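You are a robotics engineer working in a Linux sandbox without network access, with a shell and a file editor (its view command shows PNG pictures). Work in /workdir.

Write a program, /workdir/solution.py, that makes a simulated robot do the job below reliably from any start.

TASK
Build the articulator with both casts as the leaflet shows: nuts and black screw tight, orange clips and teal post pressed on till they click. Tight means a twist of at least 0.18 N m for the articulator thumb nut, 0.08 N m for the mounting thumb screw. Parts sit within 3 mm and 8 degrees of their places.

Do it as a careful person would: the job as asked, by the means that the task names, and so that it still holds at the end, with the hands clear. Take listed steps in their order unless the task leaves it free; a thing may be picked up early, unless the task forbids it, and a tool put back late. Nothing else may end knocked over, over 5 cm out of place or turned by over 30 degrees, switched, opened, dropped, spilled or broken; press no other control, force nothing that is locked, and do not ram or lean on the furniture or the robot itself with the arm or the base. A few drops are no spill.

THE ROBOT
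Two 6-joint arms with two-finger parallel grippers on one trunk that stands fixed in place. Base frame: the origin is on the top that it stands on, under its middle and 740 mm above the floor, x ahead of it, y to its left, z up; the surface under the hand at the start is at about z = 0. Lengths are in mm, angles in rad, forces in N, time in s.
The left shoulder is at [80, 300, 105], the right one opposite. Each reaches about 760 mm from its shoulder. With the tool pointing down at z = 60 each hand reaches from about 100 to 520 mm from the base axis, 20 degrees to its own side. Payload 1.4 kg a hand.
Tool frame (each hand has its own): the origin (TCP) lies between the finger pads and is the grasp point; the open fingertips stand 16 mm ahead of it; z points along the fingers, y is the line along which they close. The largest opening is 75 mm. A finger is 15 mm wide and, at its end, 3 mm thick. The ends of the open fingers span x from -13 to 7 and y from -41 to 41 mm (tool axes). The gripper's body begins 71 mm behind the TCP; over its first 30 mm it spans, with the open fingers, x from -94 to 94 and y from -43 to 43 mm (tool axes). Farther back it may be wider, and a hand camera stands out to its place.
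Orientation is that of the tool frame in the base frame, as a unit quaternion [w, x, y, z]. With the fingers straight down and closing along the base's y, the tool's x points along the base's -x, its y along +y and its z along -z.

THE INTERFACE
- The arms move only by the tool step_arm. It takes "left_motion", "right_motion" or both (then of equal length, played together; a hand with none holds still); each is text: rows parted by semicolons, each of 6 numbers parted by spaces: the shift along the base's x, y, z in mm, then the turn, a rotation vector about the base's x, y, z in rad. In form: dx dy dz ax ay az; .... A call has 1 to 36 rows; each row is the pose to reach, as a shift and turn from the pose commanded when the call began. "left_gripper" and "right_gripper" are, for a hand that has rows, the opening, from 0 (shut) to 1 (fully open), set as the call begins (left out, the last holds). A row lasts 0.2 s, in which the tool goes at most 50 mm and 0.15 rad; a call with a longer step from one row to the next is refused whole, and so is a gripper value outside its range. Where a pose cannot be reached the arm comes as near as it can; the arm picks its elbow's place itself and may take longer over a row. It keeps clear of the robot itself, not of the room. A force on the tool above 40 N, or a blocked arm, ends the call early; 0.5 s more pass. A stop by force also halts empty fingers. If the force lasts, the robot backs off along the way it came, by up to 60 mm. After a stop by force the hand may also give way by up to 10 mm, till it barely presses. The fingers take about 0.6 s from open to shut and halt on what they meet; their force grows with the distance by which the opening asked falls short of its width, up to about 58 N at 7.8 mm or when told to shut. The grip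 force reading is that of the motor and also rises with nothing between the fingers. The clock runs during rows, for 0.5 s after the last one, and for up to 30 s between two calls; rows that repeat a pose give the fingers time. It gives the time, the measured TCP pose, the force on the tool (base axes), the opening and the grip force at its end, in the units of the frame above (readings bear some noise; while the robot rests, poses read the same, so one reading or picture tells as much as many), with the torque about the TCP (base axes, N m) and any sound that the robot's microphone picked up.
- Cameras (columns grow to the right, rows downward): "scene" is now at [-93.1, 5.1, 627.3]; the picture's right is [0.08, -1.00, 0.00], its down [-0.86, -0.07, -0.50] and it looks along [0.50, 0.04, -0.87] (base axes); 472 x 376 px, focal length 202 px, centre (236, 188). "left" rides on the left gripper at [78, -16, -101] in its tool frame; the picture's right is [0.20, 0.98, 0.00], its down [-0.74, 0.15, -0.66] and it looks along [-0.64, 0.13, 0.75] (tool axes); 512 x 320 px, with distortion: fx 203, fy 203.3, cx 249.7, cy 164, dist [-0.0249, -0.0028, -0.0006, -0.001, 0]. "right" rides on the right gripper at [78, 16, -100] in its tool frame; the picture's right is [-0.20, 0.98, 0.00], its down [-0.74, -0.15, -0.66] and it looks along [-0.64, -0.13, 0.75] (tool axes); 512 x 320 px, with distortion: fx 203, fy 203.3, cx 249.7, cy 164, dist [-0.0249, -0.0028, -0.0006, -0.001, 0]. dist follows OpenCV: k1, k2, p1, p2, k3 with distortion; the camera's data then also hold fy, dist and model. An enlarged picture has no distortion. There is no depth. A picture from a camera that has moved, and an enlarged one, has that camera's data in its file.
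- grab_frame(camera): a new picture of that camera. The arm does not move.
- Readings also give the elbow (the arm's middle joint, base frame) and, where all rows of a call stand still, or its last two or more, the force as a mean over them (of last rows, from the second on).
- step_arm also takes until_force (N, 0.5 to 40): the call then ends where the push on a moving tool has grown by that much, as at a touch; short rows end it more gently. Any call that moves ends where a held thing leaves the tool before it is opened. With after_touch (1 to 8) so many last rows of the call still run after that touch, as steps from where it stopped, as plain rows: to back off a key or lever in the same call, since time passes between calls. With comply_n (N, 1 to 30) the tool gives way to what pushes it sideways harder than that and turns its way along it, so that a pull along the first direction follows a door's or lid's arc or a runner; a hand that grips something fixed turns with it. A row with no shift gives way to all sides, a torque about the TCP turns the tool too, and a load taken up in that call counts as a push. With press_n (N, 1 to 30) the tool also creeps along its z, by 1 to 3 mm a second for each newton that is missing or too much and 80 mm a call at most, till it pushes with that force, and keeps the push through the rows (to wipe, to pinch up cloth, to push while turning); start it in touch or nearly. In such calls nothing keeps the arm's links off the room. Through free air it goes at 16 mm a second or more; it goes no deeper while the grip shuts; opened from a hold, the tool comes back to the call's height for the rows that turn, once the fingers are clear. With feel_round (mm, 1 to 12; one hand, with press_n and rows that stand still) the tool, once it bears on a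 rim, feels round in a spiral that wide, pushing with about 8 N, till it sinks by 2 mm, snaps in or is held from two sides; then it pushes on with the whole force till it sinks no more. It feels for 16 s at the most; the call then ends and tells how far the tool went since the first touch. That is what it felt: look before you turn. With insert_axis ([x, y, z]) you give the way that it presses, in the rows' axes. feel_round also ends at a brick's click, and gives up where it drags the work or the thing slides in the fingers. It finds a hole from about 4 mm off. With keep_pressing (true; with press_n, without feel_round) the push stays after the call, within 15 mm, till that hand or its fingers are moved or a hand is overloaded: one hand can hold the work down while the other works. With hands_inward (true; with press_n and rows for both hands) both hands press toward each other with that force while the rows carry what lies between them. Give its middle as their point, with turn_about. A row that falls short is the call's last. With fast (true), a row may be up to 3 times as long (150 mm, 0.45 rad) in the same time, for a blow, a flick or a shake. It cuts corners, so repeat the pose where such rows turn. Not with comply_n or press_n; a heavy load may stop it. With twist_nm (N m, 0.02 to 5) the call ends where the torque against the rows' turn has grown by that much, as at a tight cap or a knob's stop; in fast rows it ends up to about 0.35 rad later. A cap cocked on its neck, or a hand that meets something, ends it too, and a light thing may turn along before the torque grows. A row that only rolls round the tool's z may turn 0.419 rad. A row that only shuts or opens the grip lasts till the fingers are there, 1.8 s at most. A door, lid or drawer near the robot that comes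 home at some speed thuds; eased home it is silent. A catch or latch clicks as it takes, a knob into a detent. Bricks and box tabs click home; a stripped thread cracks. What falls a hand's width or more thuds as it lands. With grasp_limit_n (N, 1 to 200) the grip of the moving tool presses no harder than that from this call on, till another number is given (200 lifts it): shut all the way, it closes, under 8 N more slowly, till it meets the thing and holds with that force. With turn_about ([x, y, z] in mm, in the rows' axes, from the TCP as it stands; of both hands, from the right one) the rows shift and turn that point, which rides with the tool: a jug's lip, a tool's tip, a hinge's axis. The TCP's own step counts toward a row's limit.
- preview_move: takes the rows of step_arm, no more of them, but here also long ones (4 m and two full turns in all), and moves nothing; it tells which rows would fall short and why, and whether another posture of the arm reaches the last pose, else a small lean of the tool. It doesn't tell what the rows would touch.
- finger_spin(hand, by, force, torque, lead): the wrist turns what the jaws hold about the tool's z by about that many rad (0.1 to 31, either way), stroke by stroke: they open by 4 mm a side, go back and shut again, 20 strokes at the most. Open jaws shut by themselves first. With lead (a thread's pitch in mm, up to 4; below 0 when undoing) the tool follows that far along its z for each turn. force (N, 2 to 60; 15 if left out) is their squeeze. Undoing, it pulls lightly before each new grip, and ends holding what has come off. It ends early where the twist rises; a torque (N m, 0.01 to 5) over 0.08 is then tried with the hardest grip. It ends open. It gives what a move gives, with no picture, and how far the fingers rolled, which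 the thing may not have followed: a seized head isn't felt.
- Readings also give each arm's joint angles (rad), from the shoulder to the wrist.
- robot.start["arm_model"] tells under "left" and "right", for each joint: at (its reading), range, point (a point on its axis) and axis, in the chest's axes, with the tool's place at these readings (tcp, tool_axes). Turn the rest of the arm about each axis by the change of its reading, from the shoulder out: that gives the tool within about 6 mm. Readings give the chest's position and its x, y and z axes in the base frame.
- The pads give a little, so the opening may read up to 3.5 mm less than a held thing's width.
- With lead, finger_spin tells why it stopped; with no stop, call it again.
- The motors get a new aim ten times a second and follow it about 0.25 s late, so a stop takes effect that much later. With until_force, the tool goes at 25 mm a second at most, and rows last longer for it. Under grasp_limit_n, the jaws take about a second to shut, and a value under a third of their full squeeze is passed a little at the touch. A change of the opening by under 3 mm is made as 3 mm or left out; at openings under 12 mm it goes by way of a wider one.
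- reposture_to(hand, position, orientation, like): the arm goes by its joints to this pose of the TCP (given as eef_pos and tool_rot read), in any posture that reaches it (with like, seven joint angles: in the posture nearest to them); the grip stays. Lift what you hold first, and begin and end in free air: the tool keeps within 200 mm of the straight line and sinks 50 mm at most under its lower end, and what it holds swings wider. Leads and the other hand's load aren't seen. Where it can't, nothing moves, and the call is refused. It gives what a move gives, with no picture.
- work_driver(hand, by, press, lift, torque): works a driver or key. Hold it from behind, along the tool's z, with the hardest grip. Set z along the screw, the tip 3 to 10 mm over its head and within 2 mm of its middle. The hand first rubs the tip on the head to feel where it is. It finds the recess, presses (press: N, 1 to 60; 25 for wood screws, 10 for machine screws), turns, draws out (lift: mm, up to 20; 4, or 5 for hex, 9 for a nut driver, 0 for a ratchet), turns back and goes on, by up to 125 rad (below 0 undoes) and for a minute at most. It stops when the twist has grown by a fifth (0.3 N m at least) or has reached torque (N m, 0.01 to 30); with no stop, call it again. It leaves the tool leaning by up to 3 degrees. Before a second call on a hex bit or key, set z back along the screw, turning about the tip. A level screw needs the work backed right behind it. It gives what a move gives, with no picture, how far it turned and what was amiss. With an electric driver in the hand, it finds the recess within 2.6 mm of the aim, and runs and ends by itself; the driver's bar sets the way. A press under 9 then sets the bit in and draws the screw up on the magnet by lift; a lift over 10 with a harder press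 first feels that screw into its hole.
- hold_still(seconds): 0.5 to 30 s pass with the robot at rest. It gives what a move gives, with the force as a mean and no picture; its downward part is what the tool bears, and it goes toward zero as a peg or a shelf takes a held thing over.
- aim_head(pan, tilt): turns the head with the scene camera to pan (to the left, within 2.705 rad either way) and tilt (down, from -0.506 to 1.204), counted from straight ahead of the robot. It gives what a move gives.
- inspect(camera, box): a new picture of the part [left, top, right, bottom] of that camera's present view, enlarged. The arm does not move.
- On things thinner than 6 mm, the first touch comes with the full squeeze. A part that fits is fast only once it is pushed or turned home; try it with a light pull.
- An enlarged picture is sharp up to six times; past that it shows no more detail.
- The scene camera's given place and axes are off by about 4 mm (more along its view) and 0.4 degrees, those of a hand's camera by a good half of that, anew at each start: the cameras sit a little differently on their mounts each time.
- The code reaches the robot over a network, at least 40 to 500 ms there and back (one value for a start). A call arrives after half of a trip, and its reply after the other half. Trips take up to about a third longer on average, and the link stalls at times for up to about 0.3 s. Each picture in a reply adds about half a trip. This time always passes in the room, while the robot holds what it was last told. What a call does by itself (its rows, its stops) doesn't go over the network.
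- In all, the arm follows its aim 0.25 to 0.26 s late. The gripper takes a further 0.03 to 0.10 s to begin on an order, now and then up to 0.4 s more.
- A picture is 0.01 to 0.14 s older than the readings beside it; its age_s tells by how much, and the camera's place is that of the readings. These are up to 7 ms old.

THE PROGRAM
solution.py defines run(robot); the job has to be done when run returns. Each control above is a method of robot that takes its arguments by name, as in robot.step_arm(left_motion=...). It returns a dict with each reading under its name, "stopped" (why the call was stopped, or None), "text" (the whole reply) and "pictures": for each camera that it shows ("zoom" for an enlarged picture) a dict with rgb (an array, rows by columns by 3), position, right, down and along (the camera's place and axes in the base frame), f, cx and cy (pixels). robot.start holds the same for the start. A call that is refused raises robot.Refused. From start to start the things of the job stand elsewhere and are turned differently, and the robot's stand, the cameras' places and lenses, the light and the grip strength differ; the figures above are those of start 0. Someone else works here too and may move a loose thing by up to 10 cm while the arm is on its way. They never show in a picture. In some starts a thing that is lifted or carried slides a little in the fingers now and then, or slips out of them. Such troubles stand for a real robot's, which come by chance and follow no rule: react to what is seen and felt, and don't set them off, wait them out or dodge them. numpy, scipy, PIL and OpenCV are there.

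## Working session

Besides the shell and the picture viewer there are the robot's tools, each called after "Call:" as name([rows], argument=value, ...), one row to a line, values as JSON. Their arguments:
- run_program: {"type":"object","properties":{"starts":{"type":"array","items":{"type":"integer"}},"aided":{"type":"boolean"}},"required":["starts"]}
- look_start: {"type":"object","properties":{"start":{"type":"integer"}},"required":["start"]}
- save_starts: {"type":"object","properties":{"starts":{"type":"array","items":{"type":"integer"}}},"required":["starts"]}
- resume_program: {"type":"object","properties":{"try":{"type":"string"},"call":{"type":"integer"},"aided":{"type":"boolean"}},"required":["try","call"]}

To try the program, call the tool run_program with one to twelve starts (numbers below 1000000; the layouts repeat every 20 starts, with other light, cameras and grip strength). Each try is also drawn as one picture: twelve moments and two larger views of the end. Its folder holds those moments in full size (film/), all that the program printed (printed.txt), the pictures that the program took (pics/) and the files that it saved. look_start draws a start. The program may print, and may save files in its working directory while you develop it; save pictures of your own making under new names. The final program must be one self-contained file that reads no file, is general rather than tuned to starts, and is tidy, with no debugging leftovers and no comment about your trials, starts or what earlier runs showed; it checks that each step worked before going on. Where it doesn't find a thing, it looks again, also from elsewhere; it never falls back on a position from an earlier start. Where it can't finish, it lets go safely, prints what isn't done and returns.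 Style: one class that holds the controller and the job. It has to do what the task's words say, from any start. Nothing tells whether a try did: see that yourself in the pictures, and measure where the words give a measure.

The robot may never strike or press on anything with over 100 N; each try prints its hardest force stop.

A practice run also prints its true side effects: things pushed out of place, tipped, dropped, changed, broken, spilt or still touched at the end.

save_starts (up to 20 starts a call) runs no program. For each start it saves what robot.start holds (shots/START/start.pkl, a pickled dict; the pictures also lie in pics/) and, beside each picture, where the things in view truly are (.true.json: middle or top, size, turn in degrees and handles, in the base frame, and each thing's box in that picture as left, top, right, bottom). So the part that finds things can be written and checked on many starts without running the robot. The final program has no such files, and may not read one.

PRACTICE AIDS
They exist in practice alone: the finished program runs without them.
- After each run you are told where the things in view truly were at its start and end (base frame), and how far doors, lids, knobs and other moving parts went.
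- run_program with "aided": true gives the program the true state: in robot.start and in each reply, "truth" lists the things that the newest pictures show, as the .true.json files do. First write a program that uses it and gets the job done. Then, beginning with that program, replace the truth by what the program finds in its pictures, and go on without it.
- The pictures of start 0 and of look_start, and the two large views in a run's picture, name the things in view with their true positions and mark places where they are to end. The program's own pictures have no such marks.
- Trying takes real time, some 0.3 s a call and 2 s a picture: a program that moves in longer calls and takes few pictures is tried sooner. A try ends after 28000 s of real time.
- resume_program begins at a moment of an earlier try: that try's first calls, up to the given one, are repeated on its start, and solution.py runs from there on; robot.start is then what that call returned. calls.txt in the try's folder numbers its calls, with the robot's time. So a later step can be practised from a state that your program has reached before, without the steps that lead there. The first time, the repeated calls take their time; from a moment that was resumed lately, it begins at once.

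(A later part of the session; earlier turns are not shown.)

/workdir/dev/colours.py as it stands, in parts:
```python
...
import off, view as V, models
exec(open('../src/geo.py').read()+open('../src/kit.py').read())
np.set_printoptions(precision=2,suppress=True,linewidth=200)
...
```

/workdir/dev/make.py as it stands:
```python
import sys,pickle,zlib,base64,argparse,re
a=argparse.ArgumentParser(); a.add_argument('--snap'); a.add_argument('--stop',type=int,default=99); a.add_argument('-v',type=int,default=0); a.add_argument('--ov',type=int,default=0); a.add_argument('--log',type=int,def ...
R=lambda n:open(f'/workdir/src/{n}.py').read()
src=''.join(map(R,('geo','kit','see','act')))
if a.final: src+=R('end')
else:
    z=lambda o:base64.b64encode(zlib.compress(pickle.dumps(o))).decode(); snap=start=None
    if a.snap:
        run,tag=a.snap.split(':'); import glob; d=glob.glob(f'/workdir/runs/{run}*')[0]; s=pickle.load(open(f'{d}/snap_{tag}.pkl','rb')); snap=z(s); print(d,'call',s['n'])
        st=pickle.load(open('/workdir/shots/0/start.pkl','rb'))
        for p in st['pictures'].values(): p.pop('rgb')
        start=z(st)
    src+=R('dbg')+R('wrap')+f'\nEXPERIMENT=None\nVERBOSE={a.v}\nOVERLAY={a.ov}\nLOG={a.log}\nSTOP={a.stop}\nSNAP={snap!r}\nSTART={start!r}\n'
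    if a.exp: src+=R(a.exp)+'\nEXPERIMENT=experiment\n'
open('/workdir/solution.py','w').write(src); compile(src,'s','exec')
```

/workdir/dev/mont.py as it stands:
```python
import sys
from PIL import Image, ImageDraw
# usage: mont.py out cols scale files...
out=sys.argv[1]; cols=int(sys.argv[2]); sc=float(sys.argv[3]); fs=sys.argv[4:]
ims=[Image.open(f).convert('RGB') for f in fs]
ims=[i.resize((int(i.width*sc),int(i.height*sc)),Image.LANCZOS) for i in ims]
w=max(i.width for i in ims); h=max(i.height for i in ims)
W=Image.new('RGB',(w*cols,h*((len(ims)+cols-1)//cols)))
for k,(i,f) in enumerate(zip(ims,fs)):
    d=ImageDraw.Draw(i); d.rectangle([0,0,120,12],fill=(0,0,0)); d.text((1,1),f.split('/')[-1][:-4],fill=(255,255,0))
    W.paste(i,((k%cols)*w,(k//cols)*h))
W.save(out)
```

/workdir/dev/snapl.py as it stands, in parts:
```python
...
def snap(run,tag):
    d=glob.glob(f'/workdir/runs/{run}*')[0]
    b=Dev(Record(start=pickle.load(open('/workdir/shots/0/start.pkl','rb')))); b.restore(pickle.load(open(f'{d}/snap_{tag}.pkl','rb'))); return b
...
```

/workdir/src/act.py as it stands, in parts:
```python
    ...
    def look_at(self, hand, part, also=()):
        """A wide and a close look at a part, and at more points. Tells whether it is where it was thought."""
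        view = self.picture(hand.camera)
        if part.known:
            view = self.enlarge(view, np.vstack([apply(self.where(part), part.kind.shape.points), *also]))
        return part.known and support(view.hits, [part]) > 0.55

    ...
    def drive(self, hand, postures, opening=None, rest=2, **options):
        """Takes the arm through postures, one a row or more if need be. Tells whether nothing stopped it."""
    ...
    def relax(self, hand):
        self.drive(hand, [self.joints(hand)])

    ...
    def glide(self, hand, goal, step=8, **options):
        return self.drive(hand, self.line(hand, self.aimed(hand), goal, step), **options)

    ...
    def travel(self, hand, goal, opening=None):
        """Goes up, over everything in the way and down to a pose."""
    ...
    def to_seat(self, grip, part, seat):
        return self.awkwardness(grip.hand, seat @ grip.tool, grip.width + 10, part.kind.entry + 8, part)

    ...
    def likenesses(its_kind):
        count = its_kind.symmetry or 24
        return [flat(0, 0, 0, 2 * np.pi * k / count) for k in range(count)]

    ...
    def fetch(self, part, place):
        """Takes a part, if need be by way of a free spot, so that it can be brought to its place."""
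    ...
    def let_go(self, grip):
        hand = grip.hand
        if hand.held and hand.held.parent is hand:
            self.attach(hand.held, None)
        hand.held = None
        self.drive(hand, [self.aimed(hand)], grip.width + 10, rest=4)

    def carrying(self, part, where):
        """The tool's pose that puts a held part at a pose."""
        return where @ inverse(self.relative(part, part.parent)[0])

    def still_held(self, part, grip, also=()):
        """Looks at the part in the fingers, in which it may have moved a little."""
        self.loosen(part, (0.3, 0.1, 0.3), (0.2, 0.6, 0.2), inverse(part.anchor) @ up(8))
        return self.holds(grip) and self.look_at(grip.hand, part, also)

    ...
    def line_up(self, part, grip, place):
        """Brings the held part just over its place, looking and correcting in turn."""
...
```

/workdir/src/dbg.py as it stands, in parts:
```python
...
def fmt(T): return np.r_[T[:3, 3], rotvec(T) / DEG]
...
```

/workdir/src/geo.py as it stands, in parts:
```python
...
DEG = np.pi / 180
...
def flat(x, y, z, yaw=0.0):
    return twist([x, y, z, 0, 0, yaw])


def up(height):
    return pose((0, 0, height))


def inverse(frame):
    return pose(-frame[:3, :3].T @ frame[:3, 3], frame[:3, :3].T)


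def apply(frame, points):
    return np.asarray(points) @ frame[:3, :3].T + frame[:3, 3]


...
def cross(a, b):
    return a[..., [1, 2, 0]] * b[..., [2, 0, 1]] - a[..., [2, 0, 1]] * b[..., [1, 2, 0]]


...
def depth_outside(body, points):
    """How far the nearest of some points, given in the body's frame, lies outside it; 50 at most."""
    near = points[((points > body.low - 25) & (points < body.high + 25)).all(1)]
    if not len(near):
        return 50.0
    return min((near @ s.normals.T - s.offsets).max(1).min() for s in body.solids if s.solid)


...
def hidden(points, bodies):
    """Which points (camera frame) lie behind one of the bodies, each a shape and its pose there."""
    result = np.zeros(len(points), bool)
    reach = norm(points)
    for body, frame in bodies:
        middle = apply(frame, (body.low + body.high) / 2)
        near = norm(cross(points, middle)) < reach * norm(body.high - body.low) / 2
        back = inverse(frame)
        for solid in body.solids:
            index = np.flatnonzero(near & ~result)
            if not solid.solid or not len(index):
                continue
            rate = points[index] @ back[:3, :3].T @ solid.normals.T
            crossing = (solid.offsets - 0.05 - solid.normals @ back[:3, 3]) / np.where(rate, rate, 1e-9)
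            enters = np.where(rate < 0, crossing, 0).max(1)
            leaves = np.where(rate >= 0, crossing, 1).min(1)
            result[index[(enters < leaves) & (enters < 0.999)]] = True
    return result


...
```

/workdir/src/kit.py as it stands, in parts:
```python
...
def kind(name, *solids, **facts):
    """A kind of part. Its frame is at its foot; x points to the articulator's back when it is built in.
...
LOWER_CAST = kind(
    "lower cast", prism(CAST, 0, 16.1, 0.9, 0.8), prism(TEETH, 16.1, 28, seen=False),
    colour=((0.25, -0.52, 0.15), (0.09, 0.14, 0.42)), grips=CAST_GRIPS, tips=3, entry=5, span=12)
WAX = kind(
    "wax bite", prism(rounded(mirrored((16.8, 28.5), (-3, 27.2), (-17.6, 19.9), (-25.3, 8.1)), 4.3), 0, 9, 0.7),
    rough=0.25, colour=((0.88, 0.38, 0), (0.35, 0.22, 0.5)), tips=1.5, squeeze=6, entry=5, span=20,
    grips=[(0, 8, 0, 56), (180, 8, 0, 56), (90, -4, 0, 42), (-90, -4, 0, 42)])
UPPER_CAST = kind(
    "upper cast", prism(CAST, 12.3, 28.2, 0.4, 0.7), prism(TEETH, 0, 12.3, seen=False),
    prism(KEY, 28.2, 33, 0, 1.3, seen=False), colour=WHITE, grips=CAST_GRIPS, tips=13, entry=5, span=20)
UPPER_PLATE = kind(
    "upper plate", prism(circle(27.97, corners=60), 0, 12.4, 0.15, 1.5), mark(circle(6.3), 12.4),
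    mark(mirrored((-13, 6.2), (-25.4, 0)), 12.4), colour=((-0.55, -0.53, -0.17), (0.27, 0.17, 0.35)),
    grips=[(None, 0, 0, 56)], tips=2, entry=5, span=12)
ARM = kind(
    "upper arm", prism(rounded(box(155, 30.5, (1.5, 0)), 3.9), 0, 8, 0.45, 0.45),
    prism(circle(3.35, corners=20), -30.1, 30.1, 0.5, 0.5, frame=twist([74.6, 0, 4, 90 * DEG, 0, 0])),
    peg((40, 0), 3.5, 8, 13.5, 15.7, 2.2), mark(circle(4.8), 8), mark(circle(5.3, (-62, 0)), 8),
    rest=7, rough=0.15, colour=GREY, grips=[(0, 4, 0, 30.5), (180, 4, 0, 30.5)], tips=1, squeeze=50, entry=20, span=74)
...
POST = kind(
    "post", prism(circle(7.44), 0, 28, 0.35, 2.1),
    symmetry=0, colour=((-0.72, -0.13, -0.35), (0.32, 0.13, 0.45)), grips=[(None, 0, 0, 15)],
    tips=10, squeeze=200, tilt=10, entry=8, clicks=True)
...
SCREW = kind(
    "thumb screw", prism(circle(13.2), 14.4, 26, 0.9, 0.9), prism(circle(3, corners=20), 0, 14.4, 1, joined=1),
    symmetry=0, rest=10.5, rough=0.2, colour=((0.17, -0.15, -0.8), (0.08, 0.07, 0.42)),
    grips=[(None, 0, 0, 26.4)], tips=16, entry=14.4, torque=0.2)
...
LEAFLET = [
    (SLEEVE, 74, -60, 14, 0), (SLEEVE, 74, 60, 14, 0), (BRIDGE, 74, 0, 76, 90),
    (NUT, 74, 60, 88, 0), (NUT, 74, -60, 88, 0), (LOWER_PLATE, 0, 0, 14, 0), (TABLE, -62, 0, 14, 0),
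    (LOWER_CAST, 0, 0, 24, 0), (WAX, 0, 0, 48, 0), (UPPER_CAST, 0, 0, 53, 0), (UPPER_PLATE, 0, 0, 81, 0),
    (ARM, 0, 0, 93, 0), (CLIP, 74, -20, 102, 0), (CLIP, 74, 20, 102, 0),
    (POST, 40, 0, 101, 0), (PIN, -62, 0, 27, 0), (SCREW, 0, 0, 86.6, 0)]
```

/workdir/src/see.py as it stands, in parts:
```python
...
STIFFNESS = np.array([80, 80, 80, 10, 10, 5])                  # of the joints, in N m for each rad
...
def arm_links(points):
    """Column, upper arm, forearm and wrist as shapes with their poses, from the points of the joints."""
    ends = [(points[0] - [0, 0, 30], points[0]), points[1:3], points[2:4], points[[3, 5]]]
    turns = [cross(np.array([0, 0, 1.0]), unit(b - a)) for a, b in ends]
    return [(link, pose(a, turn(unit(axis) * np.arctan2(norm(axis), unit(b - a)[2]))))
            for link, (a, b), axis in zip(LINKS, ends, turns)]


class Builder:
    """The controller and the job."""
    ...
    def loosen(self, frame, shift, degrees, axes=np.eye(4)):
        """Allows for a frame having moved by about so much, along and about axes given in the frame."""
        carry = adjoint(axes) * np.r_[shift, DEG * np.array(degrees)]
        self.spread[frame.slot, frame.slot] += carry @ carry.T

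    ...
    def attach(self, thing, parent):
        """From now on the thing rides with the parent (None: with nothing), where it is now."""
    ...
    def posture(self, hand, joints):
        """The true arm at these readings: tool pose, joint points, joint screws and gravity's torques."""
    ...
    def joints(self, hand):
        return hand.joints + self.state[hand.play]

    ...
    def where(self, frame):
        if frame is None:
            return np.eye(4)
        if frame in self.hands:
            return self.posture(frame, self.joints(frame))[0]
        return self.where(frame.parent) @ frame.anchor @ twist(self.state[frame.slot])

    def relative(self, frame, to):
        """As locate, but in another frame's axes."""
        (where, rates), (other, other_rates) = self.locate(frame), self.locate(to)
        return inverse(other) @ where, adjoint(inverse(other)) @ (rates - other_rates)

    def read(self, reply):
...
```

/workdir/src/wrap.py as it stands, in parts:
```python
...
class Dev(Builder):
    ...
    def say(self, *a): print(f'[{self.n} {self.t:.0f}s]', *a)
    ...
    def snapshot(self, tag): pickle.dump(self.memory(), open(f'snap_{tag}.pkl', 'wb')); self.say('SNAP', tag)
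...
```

```bash
cd /workdir && python3 - <<'E'
import re
p='src/kit.py'; s=open(p).read()
s=s.replace("(LOWER_CAST, 0, 0, 24, 0), (WAX, 0, 0, 48, 0), (UPPER_CAST, 0, 0, 53, 0), (UPPER_PLATE, 0, 0, 81, 0),","(LOWER_CAST, -2, 0, 24, 0), (WAX, -0.5, 0, 48.2, 0), (UPPER_CAST, -2, 0, 53.4, 0), (UPPER_PLATE, 0, 0, 81.4, 0),")
open(p,'w').write(s)
E
cat > src/x_p.py <<'E'

def bring(b, part, place):
    grip = b.fetch(part, place)
    place = place @ min(b.likenesses(part.kind), key=lambda t: b.to_seat(grip, part, b.where(b.base) @ place @ t))
    b.travel(grip.hand, b.carrying(part, up(part.kind.entry + 5) @ b.where(b.base) @ place))
    b.line_up(part, grip, place)
    return grip, place
def probe(b, hand, part, place, heights):
    goal = b.carrying(part, b.where(b.base) @ place)
    for h in heights:
        Builder.glide(b, hand, up(h) @ goal, 1.5, rest=1)
        b.say('   h', h, 'part in base', fmt(b.relative(part, b.base)[0]), hand.force)
        if (b.where(hand) - goal)[2, 3] > h + 7: break
def press(b, part, grip):
    hand = grip.hand; start = b.joints(hand); screws = b.posture(hand, start)[2]
    levers = (screws[:3] + cross(screws[3:].T, b.where(part)[:3, 3]).T)[2] / 1000
    b.say('levers', levers)
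    for force in (4, 8, 12, 16, 20, 24, 28, 32):
        ok = b.drive(hand, [start - force * levers / STIFFNESS], rest=2)
        b.say('   F', force, ok, 'part in base', fmt(b.relative(part, b.base)[0]), hand.force, hand.torque, ((hand.joints - start) / DEG).round(1))
        if 'click' in b.log[-1][2]['text'] or not ok: b.say(b.log[-1][2]['text'][-300:]); break
    b.drive(hand, [b.joints(hand)], rest=2)
    b.say('   back', fmt(b.relative(part, b.base)[0]), hand.force)
def experiment(b):
    for k in STEPS:
        b.done = k; part = b.parts[k]; _, x, y, z, d = LEAFLET[k]; place = flat(x, y, z, d * DEG)
        part.kind.entry += 3 * (k != 13)
        grip, place = bring(b, part, place); hand = grip.hand
        b.snapshot(f'{k}a')
        probe(b, hand, part, place, np.r_[np.arange(part.kind.entry, part.kind.entry - 15, -3), np.arange(part.kind.entry - 15, -20, -8 if k == 15 else -3)])
        b.still_held(part, grip); b.say('part in base', fmt(b.relative(part, b.base)[0]))
        b.snapshot(f'{k}b')
        if part.kind.clicks:
            press(b, part, grip)
            b.still_held(part, grip); b.say('part in base', fmt(b.relative(part, b.base)[0]))
        b.relax(hand); b.let_go(grip)
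        b.attach(part, b.base); b.loosen(part, (0.5, 0.5, 1), (1, 1, 1))
        b.look_at(hand, part); b.say('RELEASED', part.name, fmt(b.relative(part, b.base)[0]))
        b.done = k + 1; b.snapshot(k + 1)
STEPS = range(11, 17)
E
python3 dev/make.py --snap 019:11 --exp x_p --ov 1
```

```text
/workdir/runs/019_start0 call 399
```

Call:
resume_program(try="019_start0", call=399)

```text
start 0: the program ran to its end; ended at 1145 s after 277 calls; force stops 0; side effects: none; picture: runs/020_start0/film.png
truly, at the start (base frame, mm): column sleeve middle [286.0, 215.0, 39.0], turned -90.0 degrees; column sleeve middle [286.0, 265.0, 39.0], turned -90.0 degrees; hinge bridge middle [233.0, 315.0, 26.0], turned 0.0 degrees; pin table middle [266.0, -395.0, 14.0], turned -90.0 degrees; lower mounting plate middle [186.0, -220.0, 16.0], turned -90.0 degrees; lower study cast middle [184.0, -310.0, 22.0], turned -90.0 degrees; upper study cast middle [270.0, -315.0, 25.0], turned -90.0 degrees; upper mounting plate middle [274.0, -225.0, 14.0], turned -90.0 degrees; upper arm middle [236.0, 385.0, 23.0], turned -90.0 degrees; incisal pin middle [191.0, 460.0, 56.0], turned -90.0 degrees; articulator thumb nut middle [344.0, -240.0, 16.0], turned -90.0 degrees; hinge clip middle [231.0, 210.0, 15.0], turned -90.0 degrees; articulator thumb nut middle [344.0, -305.0, 16.0], turned -90.0 degrees; hinge clip middle [231.0, 262.0, 15.0], turned -90.0 degrees; rest post middle [176.0, 230.0, 22.0], turned -90.0 degrees; articulator leaflet middle [519.0, -239.0, 133.0], turned -93.0 degrees
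truly, at the end (base frame, mm): column sleeve middle [310.0, 25.0, 53.0], turned -123.0 degrees; column sleeve middle [310.0, 145.0, 53.0], turned -122.0 degrees; hinge bridge middle [310.0, 85.0, 102.0], turned -90.0 degrees; pin table middle [174.0, 86.0, 28.0], turned 16.0 degrees; lower mounting plate middle [236.0, 85.0, 30.0], turned -90.0 degrees; lower study cast middle [232.0, 85.0, 46.0], turned -90.0 degrees; wax bite middle [232.0, 85.0, 61.0], turned -90.0 degrees; upper study cast middle [232.0, 85.0, 78.0], turned -90.0 degrees; upper mounting plate middle [236.0, 86.0, 96.0], turned -90.0 degrees; upper arm middle [238.0, 85.0, 110.0], turned -90.0 degrees; incisal pin middle [191.0, 460.0, 56.0], turned -90.0 degrees; articulator thumb nut middle [344.0, -240.0, 16.0], turned -90.0 degrees; hinge clip middle [231.0, 210.0, 15.0], turned -90.0 degrees; articulator thumb nut middle [344.0, -305.0, 16.0], turned -90.0 degrees; hinge clip middle [231.0, 262.0, 15.0], turned -90.0 degrees; mounting thumb screw middle [236.0, 460.0, 32.0], turned -90.0 degrees
, 2.2]
[428 708s]    h -4 part in base [ 0.45  0.12 93.56  0.17 -0.27  0.03] [1.4, -1.4, 6.2]
[429 710s]    h -7 part in base [ 0.1   0.55 93.28 -0.1  -0.48  0.02] [1.2, -0.2, 6.2]
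[431 710s] part in base [ 0.1   0.55 93.28 -0.1  -0.48  0.02]
[431 710s] SNAP 11b
[435 714s] RELEASED upper arm (12) [ 0.32  0.42 94.26 -0.16 -0.68 -0.02]
[435 714s] SNAP 12
[435 714s] grip clip (13) left yaw 1 tilt 0 cost 13.2 0.1s take seat
[442 728s] SEARCH clip (13)
[458 755s]   found clip (13) [228.2 263.8   8.    0.   -0.    0.4]
[461 755s] grip clip (13) left yaw 0 tilt 0 cost 12.6 0.1s take seat
[468 774s] SEARCH clip (13)
[484 802s]   found clip (13) [ 228.1  263.7    8.    -0.     0.  -179.6]
[487 802s] grip clip (13) left yaw 1 tilt 0 cost 12.7 0.1s take seat
[494 821s] SEARCH clip (13)
[510 848s]   found clip (13) [ 228.2  263.7    8.    -0.     0.  -179.6]
[513 848s] grip clip (13) left yaw 1 tilt 0 cost 12.8 0.1s take seat
[520 868s] SEARCH clip (13)
[536 895s]   found clip (13) [228.2 263.7   8.    0.   -0.    0.5]
[539 895s] grip clip (13) left yaw 0 tilt 0 cost 12.9 0.1s take seat
[546 914s] SEARCH clip (13)
[562 941s]   found clip (13) [228.2 263.7   8.    0.   -0.    0.4]
[565 941s] grip clip (13) left yaw 0 tilt 0 cost 13.0 0.1s take seat
[572 960s] SEARCH clip (13)
[588 987s]   found clip (13) [ 228.2  263.7    8.    -0.     0.  -179.5]
[591 987s] grip clip (13) left yaw 1 tilt 0 cost 13.0 0.1s take seat
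[598 1006s] SEARCH clip (13)
[614 1033s]   found clip (13) [228.2 263.7   8.    0.   -0.    0.4]
[617 1033s] grip clip (13) left yaw 0 tilt 0 cost 13.1 0.1s take seat
[624 1052s] SEARCH clip (13)
[640 1079s]   found clip (13) [ 228.2  263.7    8.    -0.     0.  -179.6]
[643 1079s] grip clip (13) left yaw 1 tilt 0 cost 13.1 0.1s take seat
[650 1098s] SEARCH clip (13)
[666 1125s]   found clip (13) [ 228.2  263.7    8.    -0.     0.  -179.5]
[669 1125s] grip clip (13) left yaw 1 tilt 0 cost 13.1 0.1s take seat
Traceback (most recent call last):
  File "solution.py", line 1593, in run
    try: (EXPERIMENT or Dev.work)(b)
         ~~~~~~~~~~~~~~~~~~~~~~~~^^^
  File "solution.py", line 1633, in experiment
    grip, place = bring(b, part, place); hand = grip.hand
                  ~~~~~^^^^^^^^^^^^^^^^
  File "solution.py", line 1608, in bring
    grip = b.fetch(part, place)
  File "solution.py", line 1236, in fetch
    raise RuntimeError(f"the {part.name} couldn't be taken")
RuntimeError: the clip (13) couldn't be taken

[676 1145s] SNAP fail
real time 371 cpu 35
```

```bash
cd /workdir && head -40 runs/020_start0/printed.txt; ls runs/020_start0 | sed -n 1,45p | tr '\n' ' '; sed -n 430,460p runs/020_start0/calls.txt
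```

```text
[399 0s] grip upper arm (12) left yaw 0 tilt 10 cost 8.1 0.1s take seat
[411 682s] grasp True 30.1 tool miss [-0.26  0.18 -0.28] at [230.1 386.5  15.2   0.3  -0.    0.4]
[415 691s]   misfit 1.2 [-0.62  0.57 25.27] [0.25 0.75 0.16]
[418 694s] SNAP 11a
[419 696s]    h 23 part in base [  0.67   0.25 115.01   0.41  -0.09  -0.02] [1.0, -0.2, -1.1]
[420 698s]    h 20 part in base [  0.9    0.07 111.49   0.41  -0.09  -0.02] [-0.4, -0.3, -0.7]
[421 699s]    h 17 part in base [  1.01  -0.1  109.47   0.3   -0.16   0.09] [0.3, 0.1, -1.0]
[422 700s]    h 14 part in base [  0.65   1.01 105.93   0.59  -0.06   0.11] [0.5, 0.1, -1.2]
[423 702s]    h 11 part in base [  0.77   0.94 102.91   0.6   -0.06   0.11] [0.4, -0.5, -0.4]
[424 703s]    h 8 part in base [ 0.78  0.13 99.61  0.46 -0.17  0.05] [1.5, -0.3, -1.0]
[425 704s]    h 5 part in base [ 0.53  0.52 96.58  0.46 -0.17  0.05] [0.1, -1.1, -0.6]
[426 705s]    h 2 part in base [ 0.45  0.1  94.33  0.25 -0.19  0.03] [0.4, 0.1, -0.7]
[427 707s]    h -1 part in base [ 0.12  0.51 93.83  0.34 -0.12  0.03] [0.6, -0.8, 2.2]
[428 708s]    h -4 part in base [ 0.45  0.12 93.56  0.17 -0.27  0.03] [1.4, -1.4, 6.2]
[429 710s]    h -7 part in base [ 0.1   0.55 93.28 -0.1  -0.48  0.02] [1.2, -0.2, 6.2]
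[431 710s] part in base [ 0.1   0.55 93.28 -0.1  -0.48  0.02]
[431 710s] SNAP 11b
[435 714s] RELEASED upper arm (12) [ 0.32  0.42 94.26 -0.16 -0.68 -0.02]
[435 714s] SNAP 12
[435 714s] grip clip (13) left yaw 1 tilt 0 cost 13.2 0.1s take seat
[442 728s] SEARCH clip (13)
[458 755s]   found clip (13) [228.2 263.8   8.    0.   -0.    0.4]
[461 755s] grip clip (13) left yaw 0 tilt 0 cost 12.6 0.1s take seat
[468 774s] SEARCH clip (13)
[484 802s]   found clip (13) [ 228.1  263.7    8.    -0.     0.  -179.6]
[487 802s] grip clip (13) left yaw 1 tilt 0 cost 12.7 0.1s take seat
[494 821s] SEARCH clip (13)
[510 848s]   found clip (13) [ 228.2  263.7    8.    -0.     0.  -179.6]
[513 848s] grip clip (13) left yaw 1 tilt 0 cost 12.8 0.1s take seat
[520 868s] SEARCH clip (13)
[536 895s]   found clip (13) [228.2 263.7   8.    0.   -0.    0.5]
[539 895s] grip clip (13) left yaw 0 tilt 0 cost 12.9 0.1s take seat
[546 914s] SEARCH clip (13)
[562 941s]   found clip (13) [228.2 263.7   8.    0.   -0.    0.4]
[565 941s] grip clip (13) left yaw 0 tilt 0 cost 13.0 0.1s take seat
[572 960s] SEARCH clip (13)
[588 987s]   found clip (13) [ 228.2  263.7    8.    -0.     0.  -179.5]
[591 987s] grip clip (13) left yaw 1 tilt 0 cost 13.0 0.1s take seat
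[598 1006s] SEARCH clip (13)
[614 1033s]   found clip (13) [228.2 263.7   8.    0.   -0.    0.4]
calls.txt film film.png ov_0403.jpg ov_0404.jpg ov_0406.jpg ov_0407.jpg ov_0410.jpg ov_0411.jpg ov_0414.jpg ov_0415.jpg ov_0417.jpg ov_0418.jpg ov_0430.jpg ov_0431.jpg ov_0434.jpg ov_0435.jpg ov_0438.jpg ov_0439.jpg ov_0442.jpg ov_0445.jpg ov_0446.jpg ov_0448.jpg ov_0449.jpg ov_0452.jpg ov_0453.jpg ov_0455.jpg ov_0456.jpg ov_0457.jpg ov_0458.jpg ov_0459.jpg ov_0460.jpg ov_0461.jpg ov_0464.jpg ov_0465.jpg ov_0468.jpg ov_0471.jpg ov_0472.jpg ov_0474.jpg ov_0475.jpg ov_0478.jpg ov_0479.jpg ov_0481.jpg ov_0482.jpg ov_0483.jpg 430 709.7 s grab_frame
431 710.2 s inspect
432 711.7 s step_arm
433 713.6 s step_arm
434 713.8 s grab_frame
435 714.2 s inspect
436 716.2 s step_arm
437 721.7 s step_arm
438 721.9 s grab_frame
439 722.4 s inspect
440 723.9 s step_arm
441 727.8 s step_arm
442 728.0 s grab_frame
443 729.6 s step_arm
444 733.8 s step_arm
445 734.0 s grab_frame
446 734.5 s inspect
447 739.8 s step_arm
448 740.0 s grab_frame
449 740.4 s inspect
450 744.2 s step_arm
451 749.2 s step_arm
452 749.4 s grab_frame
453 749.8 s inspect
454 755.1 s step_arm
455 755.2 s grab_frame
456 755.7 s inspect
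457 756.2 s grab_frame
458 756.6 s inspect
459 757.2 s inspect
460 757.6 s inspect
```

```bash
cd /workdir/runs/020_start0 && python3 ../../dev/mont.py ../../pics/m.png 2 1 ov_0438.jpg ov_0439.jpg ov_0442.jpg ov_0435.jpg
```

```text
(no output)
```

View /workdir/pics/m.png

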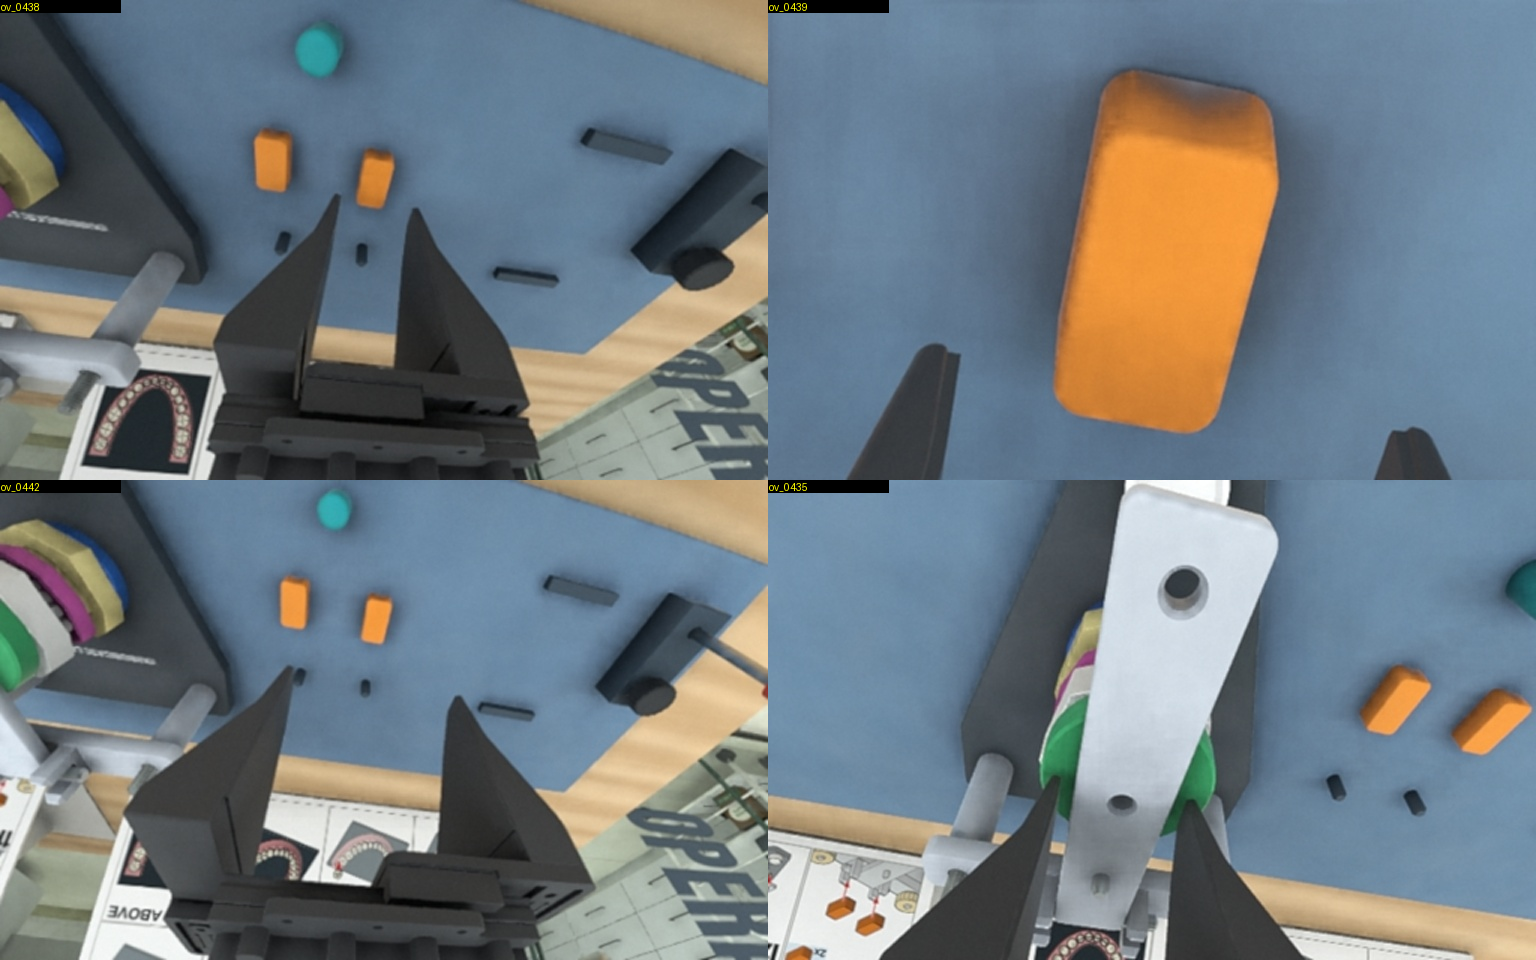

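```bash
cd /workdir && cat dev/snapl.py dev/load.py dev/mont.py; python3 - <<'E'
import cv2,numpy as np
for f in ('runs/020_start0/ov_0439.jpg','runs/020_start0/ov_0435.jpg','runs/019_start0/ov_0399.jpg'):
    im=cv2.imread(f).astype(int); print(f,im.shape,((im[...,2]>170)&(im[...,1]<70)&(im[...,0]<70)).sum())
E
ls runs/020_start0/*.pkl; ls runs/020_start0/pics | head
```

```text
exec(open('/workdir/dev/load.py').read())
SNAP=None;VERBOSE=0;OVERLAY=0
exec(open('/workdir/src/wrap.py').read())
def snap(run,tag):
    d=glob.glob(f'/workdir/runs/{run}*')[0]
    b=Dev(Record(start=pickle.load(open('/workdir/shots/0/start.pkl','rb')))); b.restore(pickle.load(open(f'{d}/snap_{tag}.pkl','rb'))); return b
def snapv(run,tag):
    b=snap(run,tag); d=glob.glob(f'/workdir/runs/{run}*')[0]; v=Record(**pickle.load(open(f'{d}/snap_{tag}.pkl','rb'))['view'])
    v.camera={'scene':b.head,'left':b.hands[0].camera,'right':b.hands[1].camera}[v.camera]; v.rgb=np.float32(v.rgb); v.image=cv2.GaussianBlur(22*np.sqrt(v.rgb+10),(0,0),0.6); return b,v
import pickle,sys,time,os,json,glob
exec(''.join(open(f'/workdir/src/{n}.py').read() for n in('geo','kit','see','act','dbg') if os.path.exists(f'/workdir/src/{n}.py')))
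import sys
from PIL import Image, ImageDraw
# usage: mont.py out cols scale files...
out=sys.argv[1]; cols=int(sys.argv[2]); sc=float(sys.argv[3]); fs=sys.argv[4:]
ims=[Image.open(f).convert('RGB') for f in fs]
ims=[i.resize((int(i.width*sc),int(i.height*sc)),Image.LANCZOS) for i in ims]
w=max(i.width for i in ims); h=max(i.height for i in ims)
W=Image.new('RGB',(w*cols,h*((len(ims)+cols-1)//cols)))
for k,(i,f) in enumerate(zip(ims,fs)):
    d=ImageDraw.Draw(i); d.rectangle([0,0,120,12],fill=(0,0,0)); d.text((1,1),f.split('/')[-1][:-4],fill=(255,255,0))
    W.paste(i,((k%cols)*w,(k//cols)*h))
W.save(out)
runs/020_start0/ov_0439.jpg (480, 768, 3) 0
runs/020_start0/ov_0435.jpg (480, 768, 3) 0
runs/019_start0/ov_0399.jpg (480, 768, 3) 989
runs/020_start0/snap_11a.pkl
runs/020_start0/snap_11b.pkl
runs/020_start0/snap_12.pkl
runs/020_start0/snap_fail.pkl
450_zoom.json
450_zoom.png
454_left.json
454_left.png
455_zoom.json
455_zoom.png
457_left.json
457_left.png
458_zoom.json
458_zoom.png
```

```bash
cd /workdir && python3 - <<'E'
import cv2,numpy as np,glob
for f in sorted(glob.glob('runs/020_start0/ov_*.jpg'))[:32]:
    im=cv2.imread(f).astype(int); print(f[-8:-4],((im[...,2]>170)&(im[...,1]<70)&(im[...,0]<70)).sum(),end='; ')
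exec(open('dev/snapl.py').read())
for tag in ('11a','12'):
    b=snap('020',tag); print(np.isnan(b.state).any(), np.isnan(b.spread).any())
    for h in b.hands: print(h.name,h.joints,h.width, fmt(b.where(h)))
    h=b.hands[0]
    for body,T in arm_links(b.posture(h,b.joints(h))[1])+[(h.body,b.where(h))]: print(depth_outside(body,apply(inverse(T),b.where(h.camera)[None,:3,3])))
E
```

```text
0403 1164; 0404 450; 0406 2050; 0407 487; 0410 1539; 0411 398; 0414 792; 0415 0; 0417 0; 0418 0; 0430 0; 0431 0; 0434 0; 0435 0; 0438 0; 0439 0; 0442 0; 0445 53; 0446 0; 0448 32; 0449 199; 0452 313; 0453 270; 0455 263; 0456 265; 0457 499; 0458 1066; 0459 825; 0460 325; 0461 298; 0464 0; 0465 0; False False
left [ 0.9  -0.01  1.72  1.24  1.74  0.84] 30.1 [235.2   87.08 142.89  -0.76 170.25   0.17]
right [-0.74  0.06  1.55  1.45  1.6  -0.02] 66.1 [ 253.1  -462.39  171.17   61.89  168.89   -0.08]
50.0
50.0
50.0
50.0
-0.05456231457708327
False False
left [ 0.9  -0.03  1.83  1.13  1.74  0.85] 40.1 [234.53  87.08 119.6   -0.67 169.54  -0.75]
right [-0.74  0.06  1.55  1.45  1.6  -0.02] 66.1 [ 252.99 -462.3   171.62   61.86  168.79   -0.15]
50.0
50.0
50.0
50.0
-0.05456231457708327
```

```bash
cd /workdir && python3 - <<'E'
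p='src/geo.py'; s=open(p).read()
s=s.replace("result[index[(enters < leaves) & (enters < 0.999)]] = True","result[index[(enters > 0) & (enters < leaves) & (enters < 0.999)]] = True")
open(p,'w').write(s)
p='src/kit.py'; s=open(p).read()
s=s.replace("(ARM, 0, 0, 93, 0)","(ARM, 0, 0, 94, 0)").replace("(POST, 40, 0, 101, 0)","(POST, 40, 0, 102, 0)").replace("(SCREW, 0, 0, 86.6, 0)","(SCREW, 0, 0, 87.6, 0)")
open(p,'w').write(s)
E
sed -i 's/STEPS = range(11, 17)/STEPS = range(12, 17)/' src/x_p.py
sed -i 's/^def experiment(b):/def experiment(b):\n    b.look_at(b.hands[0], b.parts[11]); b.say("arm", fmt(b.relative(b.parts[11], b.base)[0]))/' src/x_p.py
python3 dev/make.py --snap 020:12 --exp x_p --ov 1
```

```text
/workdir/runs/020_start0 call 435
```

Call:
resume_program(try="020_start0", call=435)

```text
start 0: the program ran to its end; ended at 1016 s after 207 calls; force stops 0; side effects: none; picture: runs/021_start0/film.png
truly, at the start (base frame, mm): column sleeve middle [286.0, 215.0, 39.0], turned -90.0 degrees; column sleeve middle [286.0, 265.0, 39.0], turned -90.0 degrees; hinge bridge middle [233.0, 315.0, 26.0], turned 0.0 degrees; pin table middle [266.0, -395.0, 14.0], turned -90.0 degrees; lower mounting plate middle [186.0, -220.0, 16.0], turned -90.0 degrees; lower study cast middle [184.0, -310.0, 22.0], turned -90.0 degrees; upper study cast middle [270.0, -315.0, 25.0], turned -90.0 degrees; upper mounting plate middle [274.0, -225.0, 14.0], turned -90.0 degrees; upper arm middle [236.0, 385.0, 23.0], turned -90.0 degrees; incisal pin middle [191.0, 460.0, 56.0], turned -90.0 degrees; articulator thumb nut middle [344.0, -240.0, 16.0], turned -90.0 degrees; hinge clip middle [231.0, 210.0, 15.0], turned -90.0 degrees; articulator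 thumb nut middle [344.0, -305.0, 16.0], turned -90.0 degrees; hinge clip middle [231.0, 262.0, 15.0], turned -90.0 degrees; rest post middle [176.0, 230.0, 22.0], turned -90.0 degrees; articulator leaflet middle [519.0, -239.0, 133.0], turned -93.0 degrees
truly, at the end (base frame, mm): column sleeve middle [310.0, 25.0, 53.0], turned -123.0 degrees; column sleeve middle [310.0, 145.0, 53.0], turned -122.0 degrees; hinge bridge middle [310.0, 85.0, 102.0], turned -90.0 degrees; pin table middle [174.0, 85.0, 28.0], turned 16.0 degrees; lower mounting plate middle [236.0, 85.0, 30.0], turned -90.0 degrees; lower study cast middle [232.0, 85.0, 46.0], turned -90.0 degrees; upper study cast middle [232.0, 85.0, 78.0], turned -90.0 degrees; upper mounting plate middle [236.0, 86.0, 96.0], turned -90.0 degrees; upper arm middle [238.0, 85.0, 110.0], turned -91.0 degrees; incisal pin middle [174.0, 86.0, 83.0], turned 134.0 degrees; articulator thumb nut middle [344.0, -240.0, 16.0], turned -90.0 degrees; hinge clip middle [310.0, 105.0, 120.0], turned -90.0 degrees; articulator thumb nut middle [344.0, -305.0, 16.0], turned -90.0 degrees; hinge clip middle [310.0, 65.0, 120.0], turned -89.0 degrees; mounting thumb screw middle [236.0, 85.0, 118.0], turned -150.0 degrees; rest post middle [276.0, 85.0, 124.0], turned -91.0 degrees
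6 956s] SNAP 15b
[610 960s] RELEASED incisal pin (16) [ -61.52   -1.55   26.01   -0.26   -1.38 -134.81]
[610 960s] SNAP 16
[610 960s] grip thumb screw (17) left yaw 45 tilt 10 cost 6.4 3.9s take seat
[622 987s] grasp True 25.9 tool miss [ 0.37 -0.02 -1.04] at [231.5 461.7  18.6  -0.1  -0.4   0.6]
[625 997s]   pic l 203  [-0.2 -0.3  0.2  0.1 -0.1  0.1] mat:100 bas:95 sle1:100 sle2:100 bri3:80 thu4:84 thu5:78 upp11:90 upp12:39 cli13:78 inc16:89 thu17:90  inhand [ 0.2  0.2 -0.   0.1 -0.2  0. ]
[626 997s]   pic l 732  [-0.4 -0.1 -0.4 -0.   0.1  0. ] bas:99 sle1:90 sle2:100 bri3:94 upp11:94 upp12:40 thu17:94  inhand [-0.   0.  -0.   0.   0.1 -0. ]
[626 997s]   misfit 3.94 [ 3.41 -1.8  18.79] [ 0.3   0.36 -0.13]
[628 1000s]   pic l 203  [-0.3  0.   0.7 -0.1 -0.1 -0. ] mat:100 bas:95 sle1:100 sle2:89 bri3:80 thu4:89 thu5:88 upp11:90 upp12:33 cli13:78 inc16:92 thu17:86  inhand [ 0.1  0.1 -0.1 -0.  -0.   0.2]
[629 1000s]   pic l 742  [-0.3 -0.1 -0.4 -0.   0.1  0. ] bas:98 sle1:92 sle2:100 bri3:92 upp11:95 upp12:37 thu17:92  inhand [-0.   0.   0.   0.1  0.   0.1]
[629 1000s]   misfit 0.84 [ 0.79  0.12 21.5 ] [ 0.12 -0.25  0.65]
[629 1000s] SNAP 16a
[630 1003s]    h 17.4 part in base [  0.12   0.59 107.18   0.05  -0.13 -59.89] [-0.5, 0.9, 0.5]
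[631 1004s]    h 14.399999999999999 part in base [  0.56   0.14 103.92   0.03  -0.19 -59.89] [-0.1, 0.2, 0.5]
[632 1006s]    h 11.399999999999999 part in base [  0.47   0.35 100.41   0.07  -0.08 -59.89] [-0.2, -0.8, -0.3]
[633 1007s]    h 8.399999999999999 part in base [ -0.09  -0.14  96.88   0.02  -0.   -59.89] [0.4, 0.2, -0.2]
[634 1008s]    h 5.399999999999999 part in base [ -0.25   0.38  96.62   0.07  -0.03 -59.89] [1.0, -0.2, 2.8]
[635 1010s]    h 2.3999999999999986 part in base [ -0.34   0.2   96.11  -0.09  -0.28 -59.9 ] [0.1, -0.2, 3.6]
[636 1011s]    h -0.6000000000000014 part in base [ -0.11   0.24  95.57  -0.23  -0.8  -59.9 ] [0.0, 0.8, 5.5]
[637 1011s]   pic l 203  [-0.2  0.2  0.3 -0.2  0.  -0.2] mat:100 bas:98 sle1:89 sle2:100 bri3:66 thu4:94 thu5:89 upp11:88 upp12:20 cli13:89 pos15:84 inc16:96 thu17:92  inhand [ 0.1  0.1 -0.1  0.  -0.1  0.2]
[638 1011s] part in base [  0.67   0.06  96.06  -0.23  -1.19 -59.45]
[638 1011s] SNAP 16b
[641 1015s]   pic l 203  [-0.1 -0.1  0.3 -0.1 -0.  -0.1] mat:98 bas:88 sle2:95 bri3:71 thu4:89 thu5:89 upp11:86 upp12:29 cli13:89 pos15:78 inc16:20 thu17:100 lef:97  
[642 1015s] RELEASED thumb screw (17) [  0.46   0.1   96.47   0.12  -0.29 -59.58]
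[642 1015s] SNAP 17
real time 893 cpu 26
```

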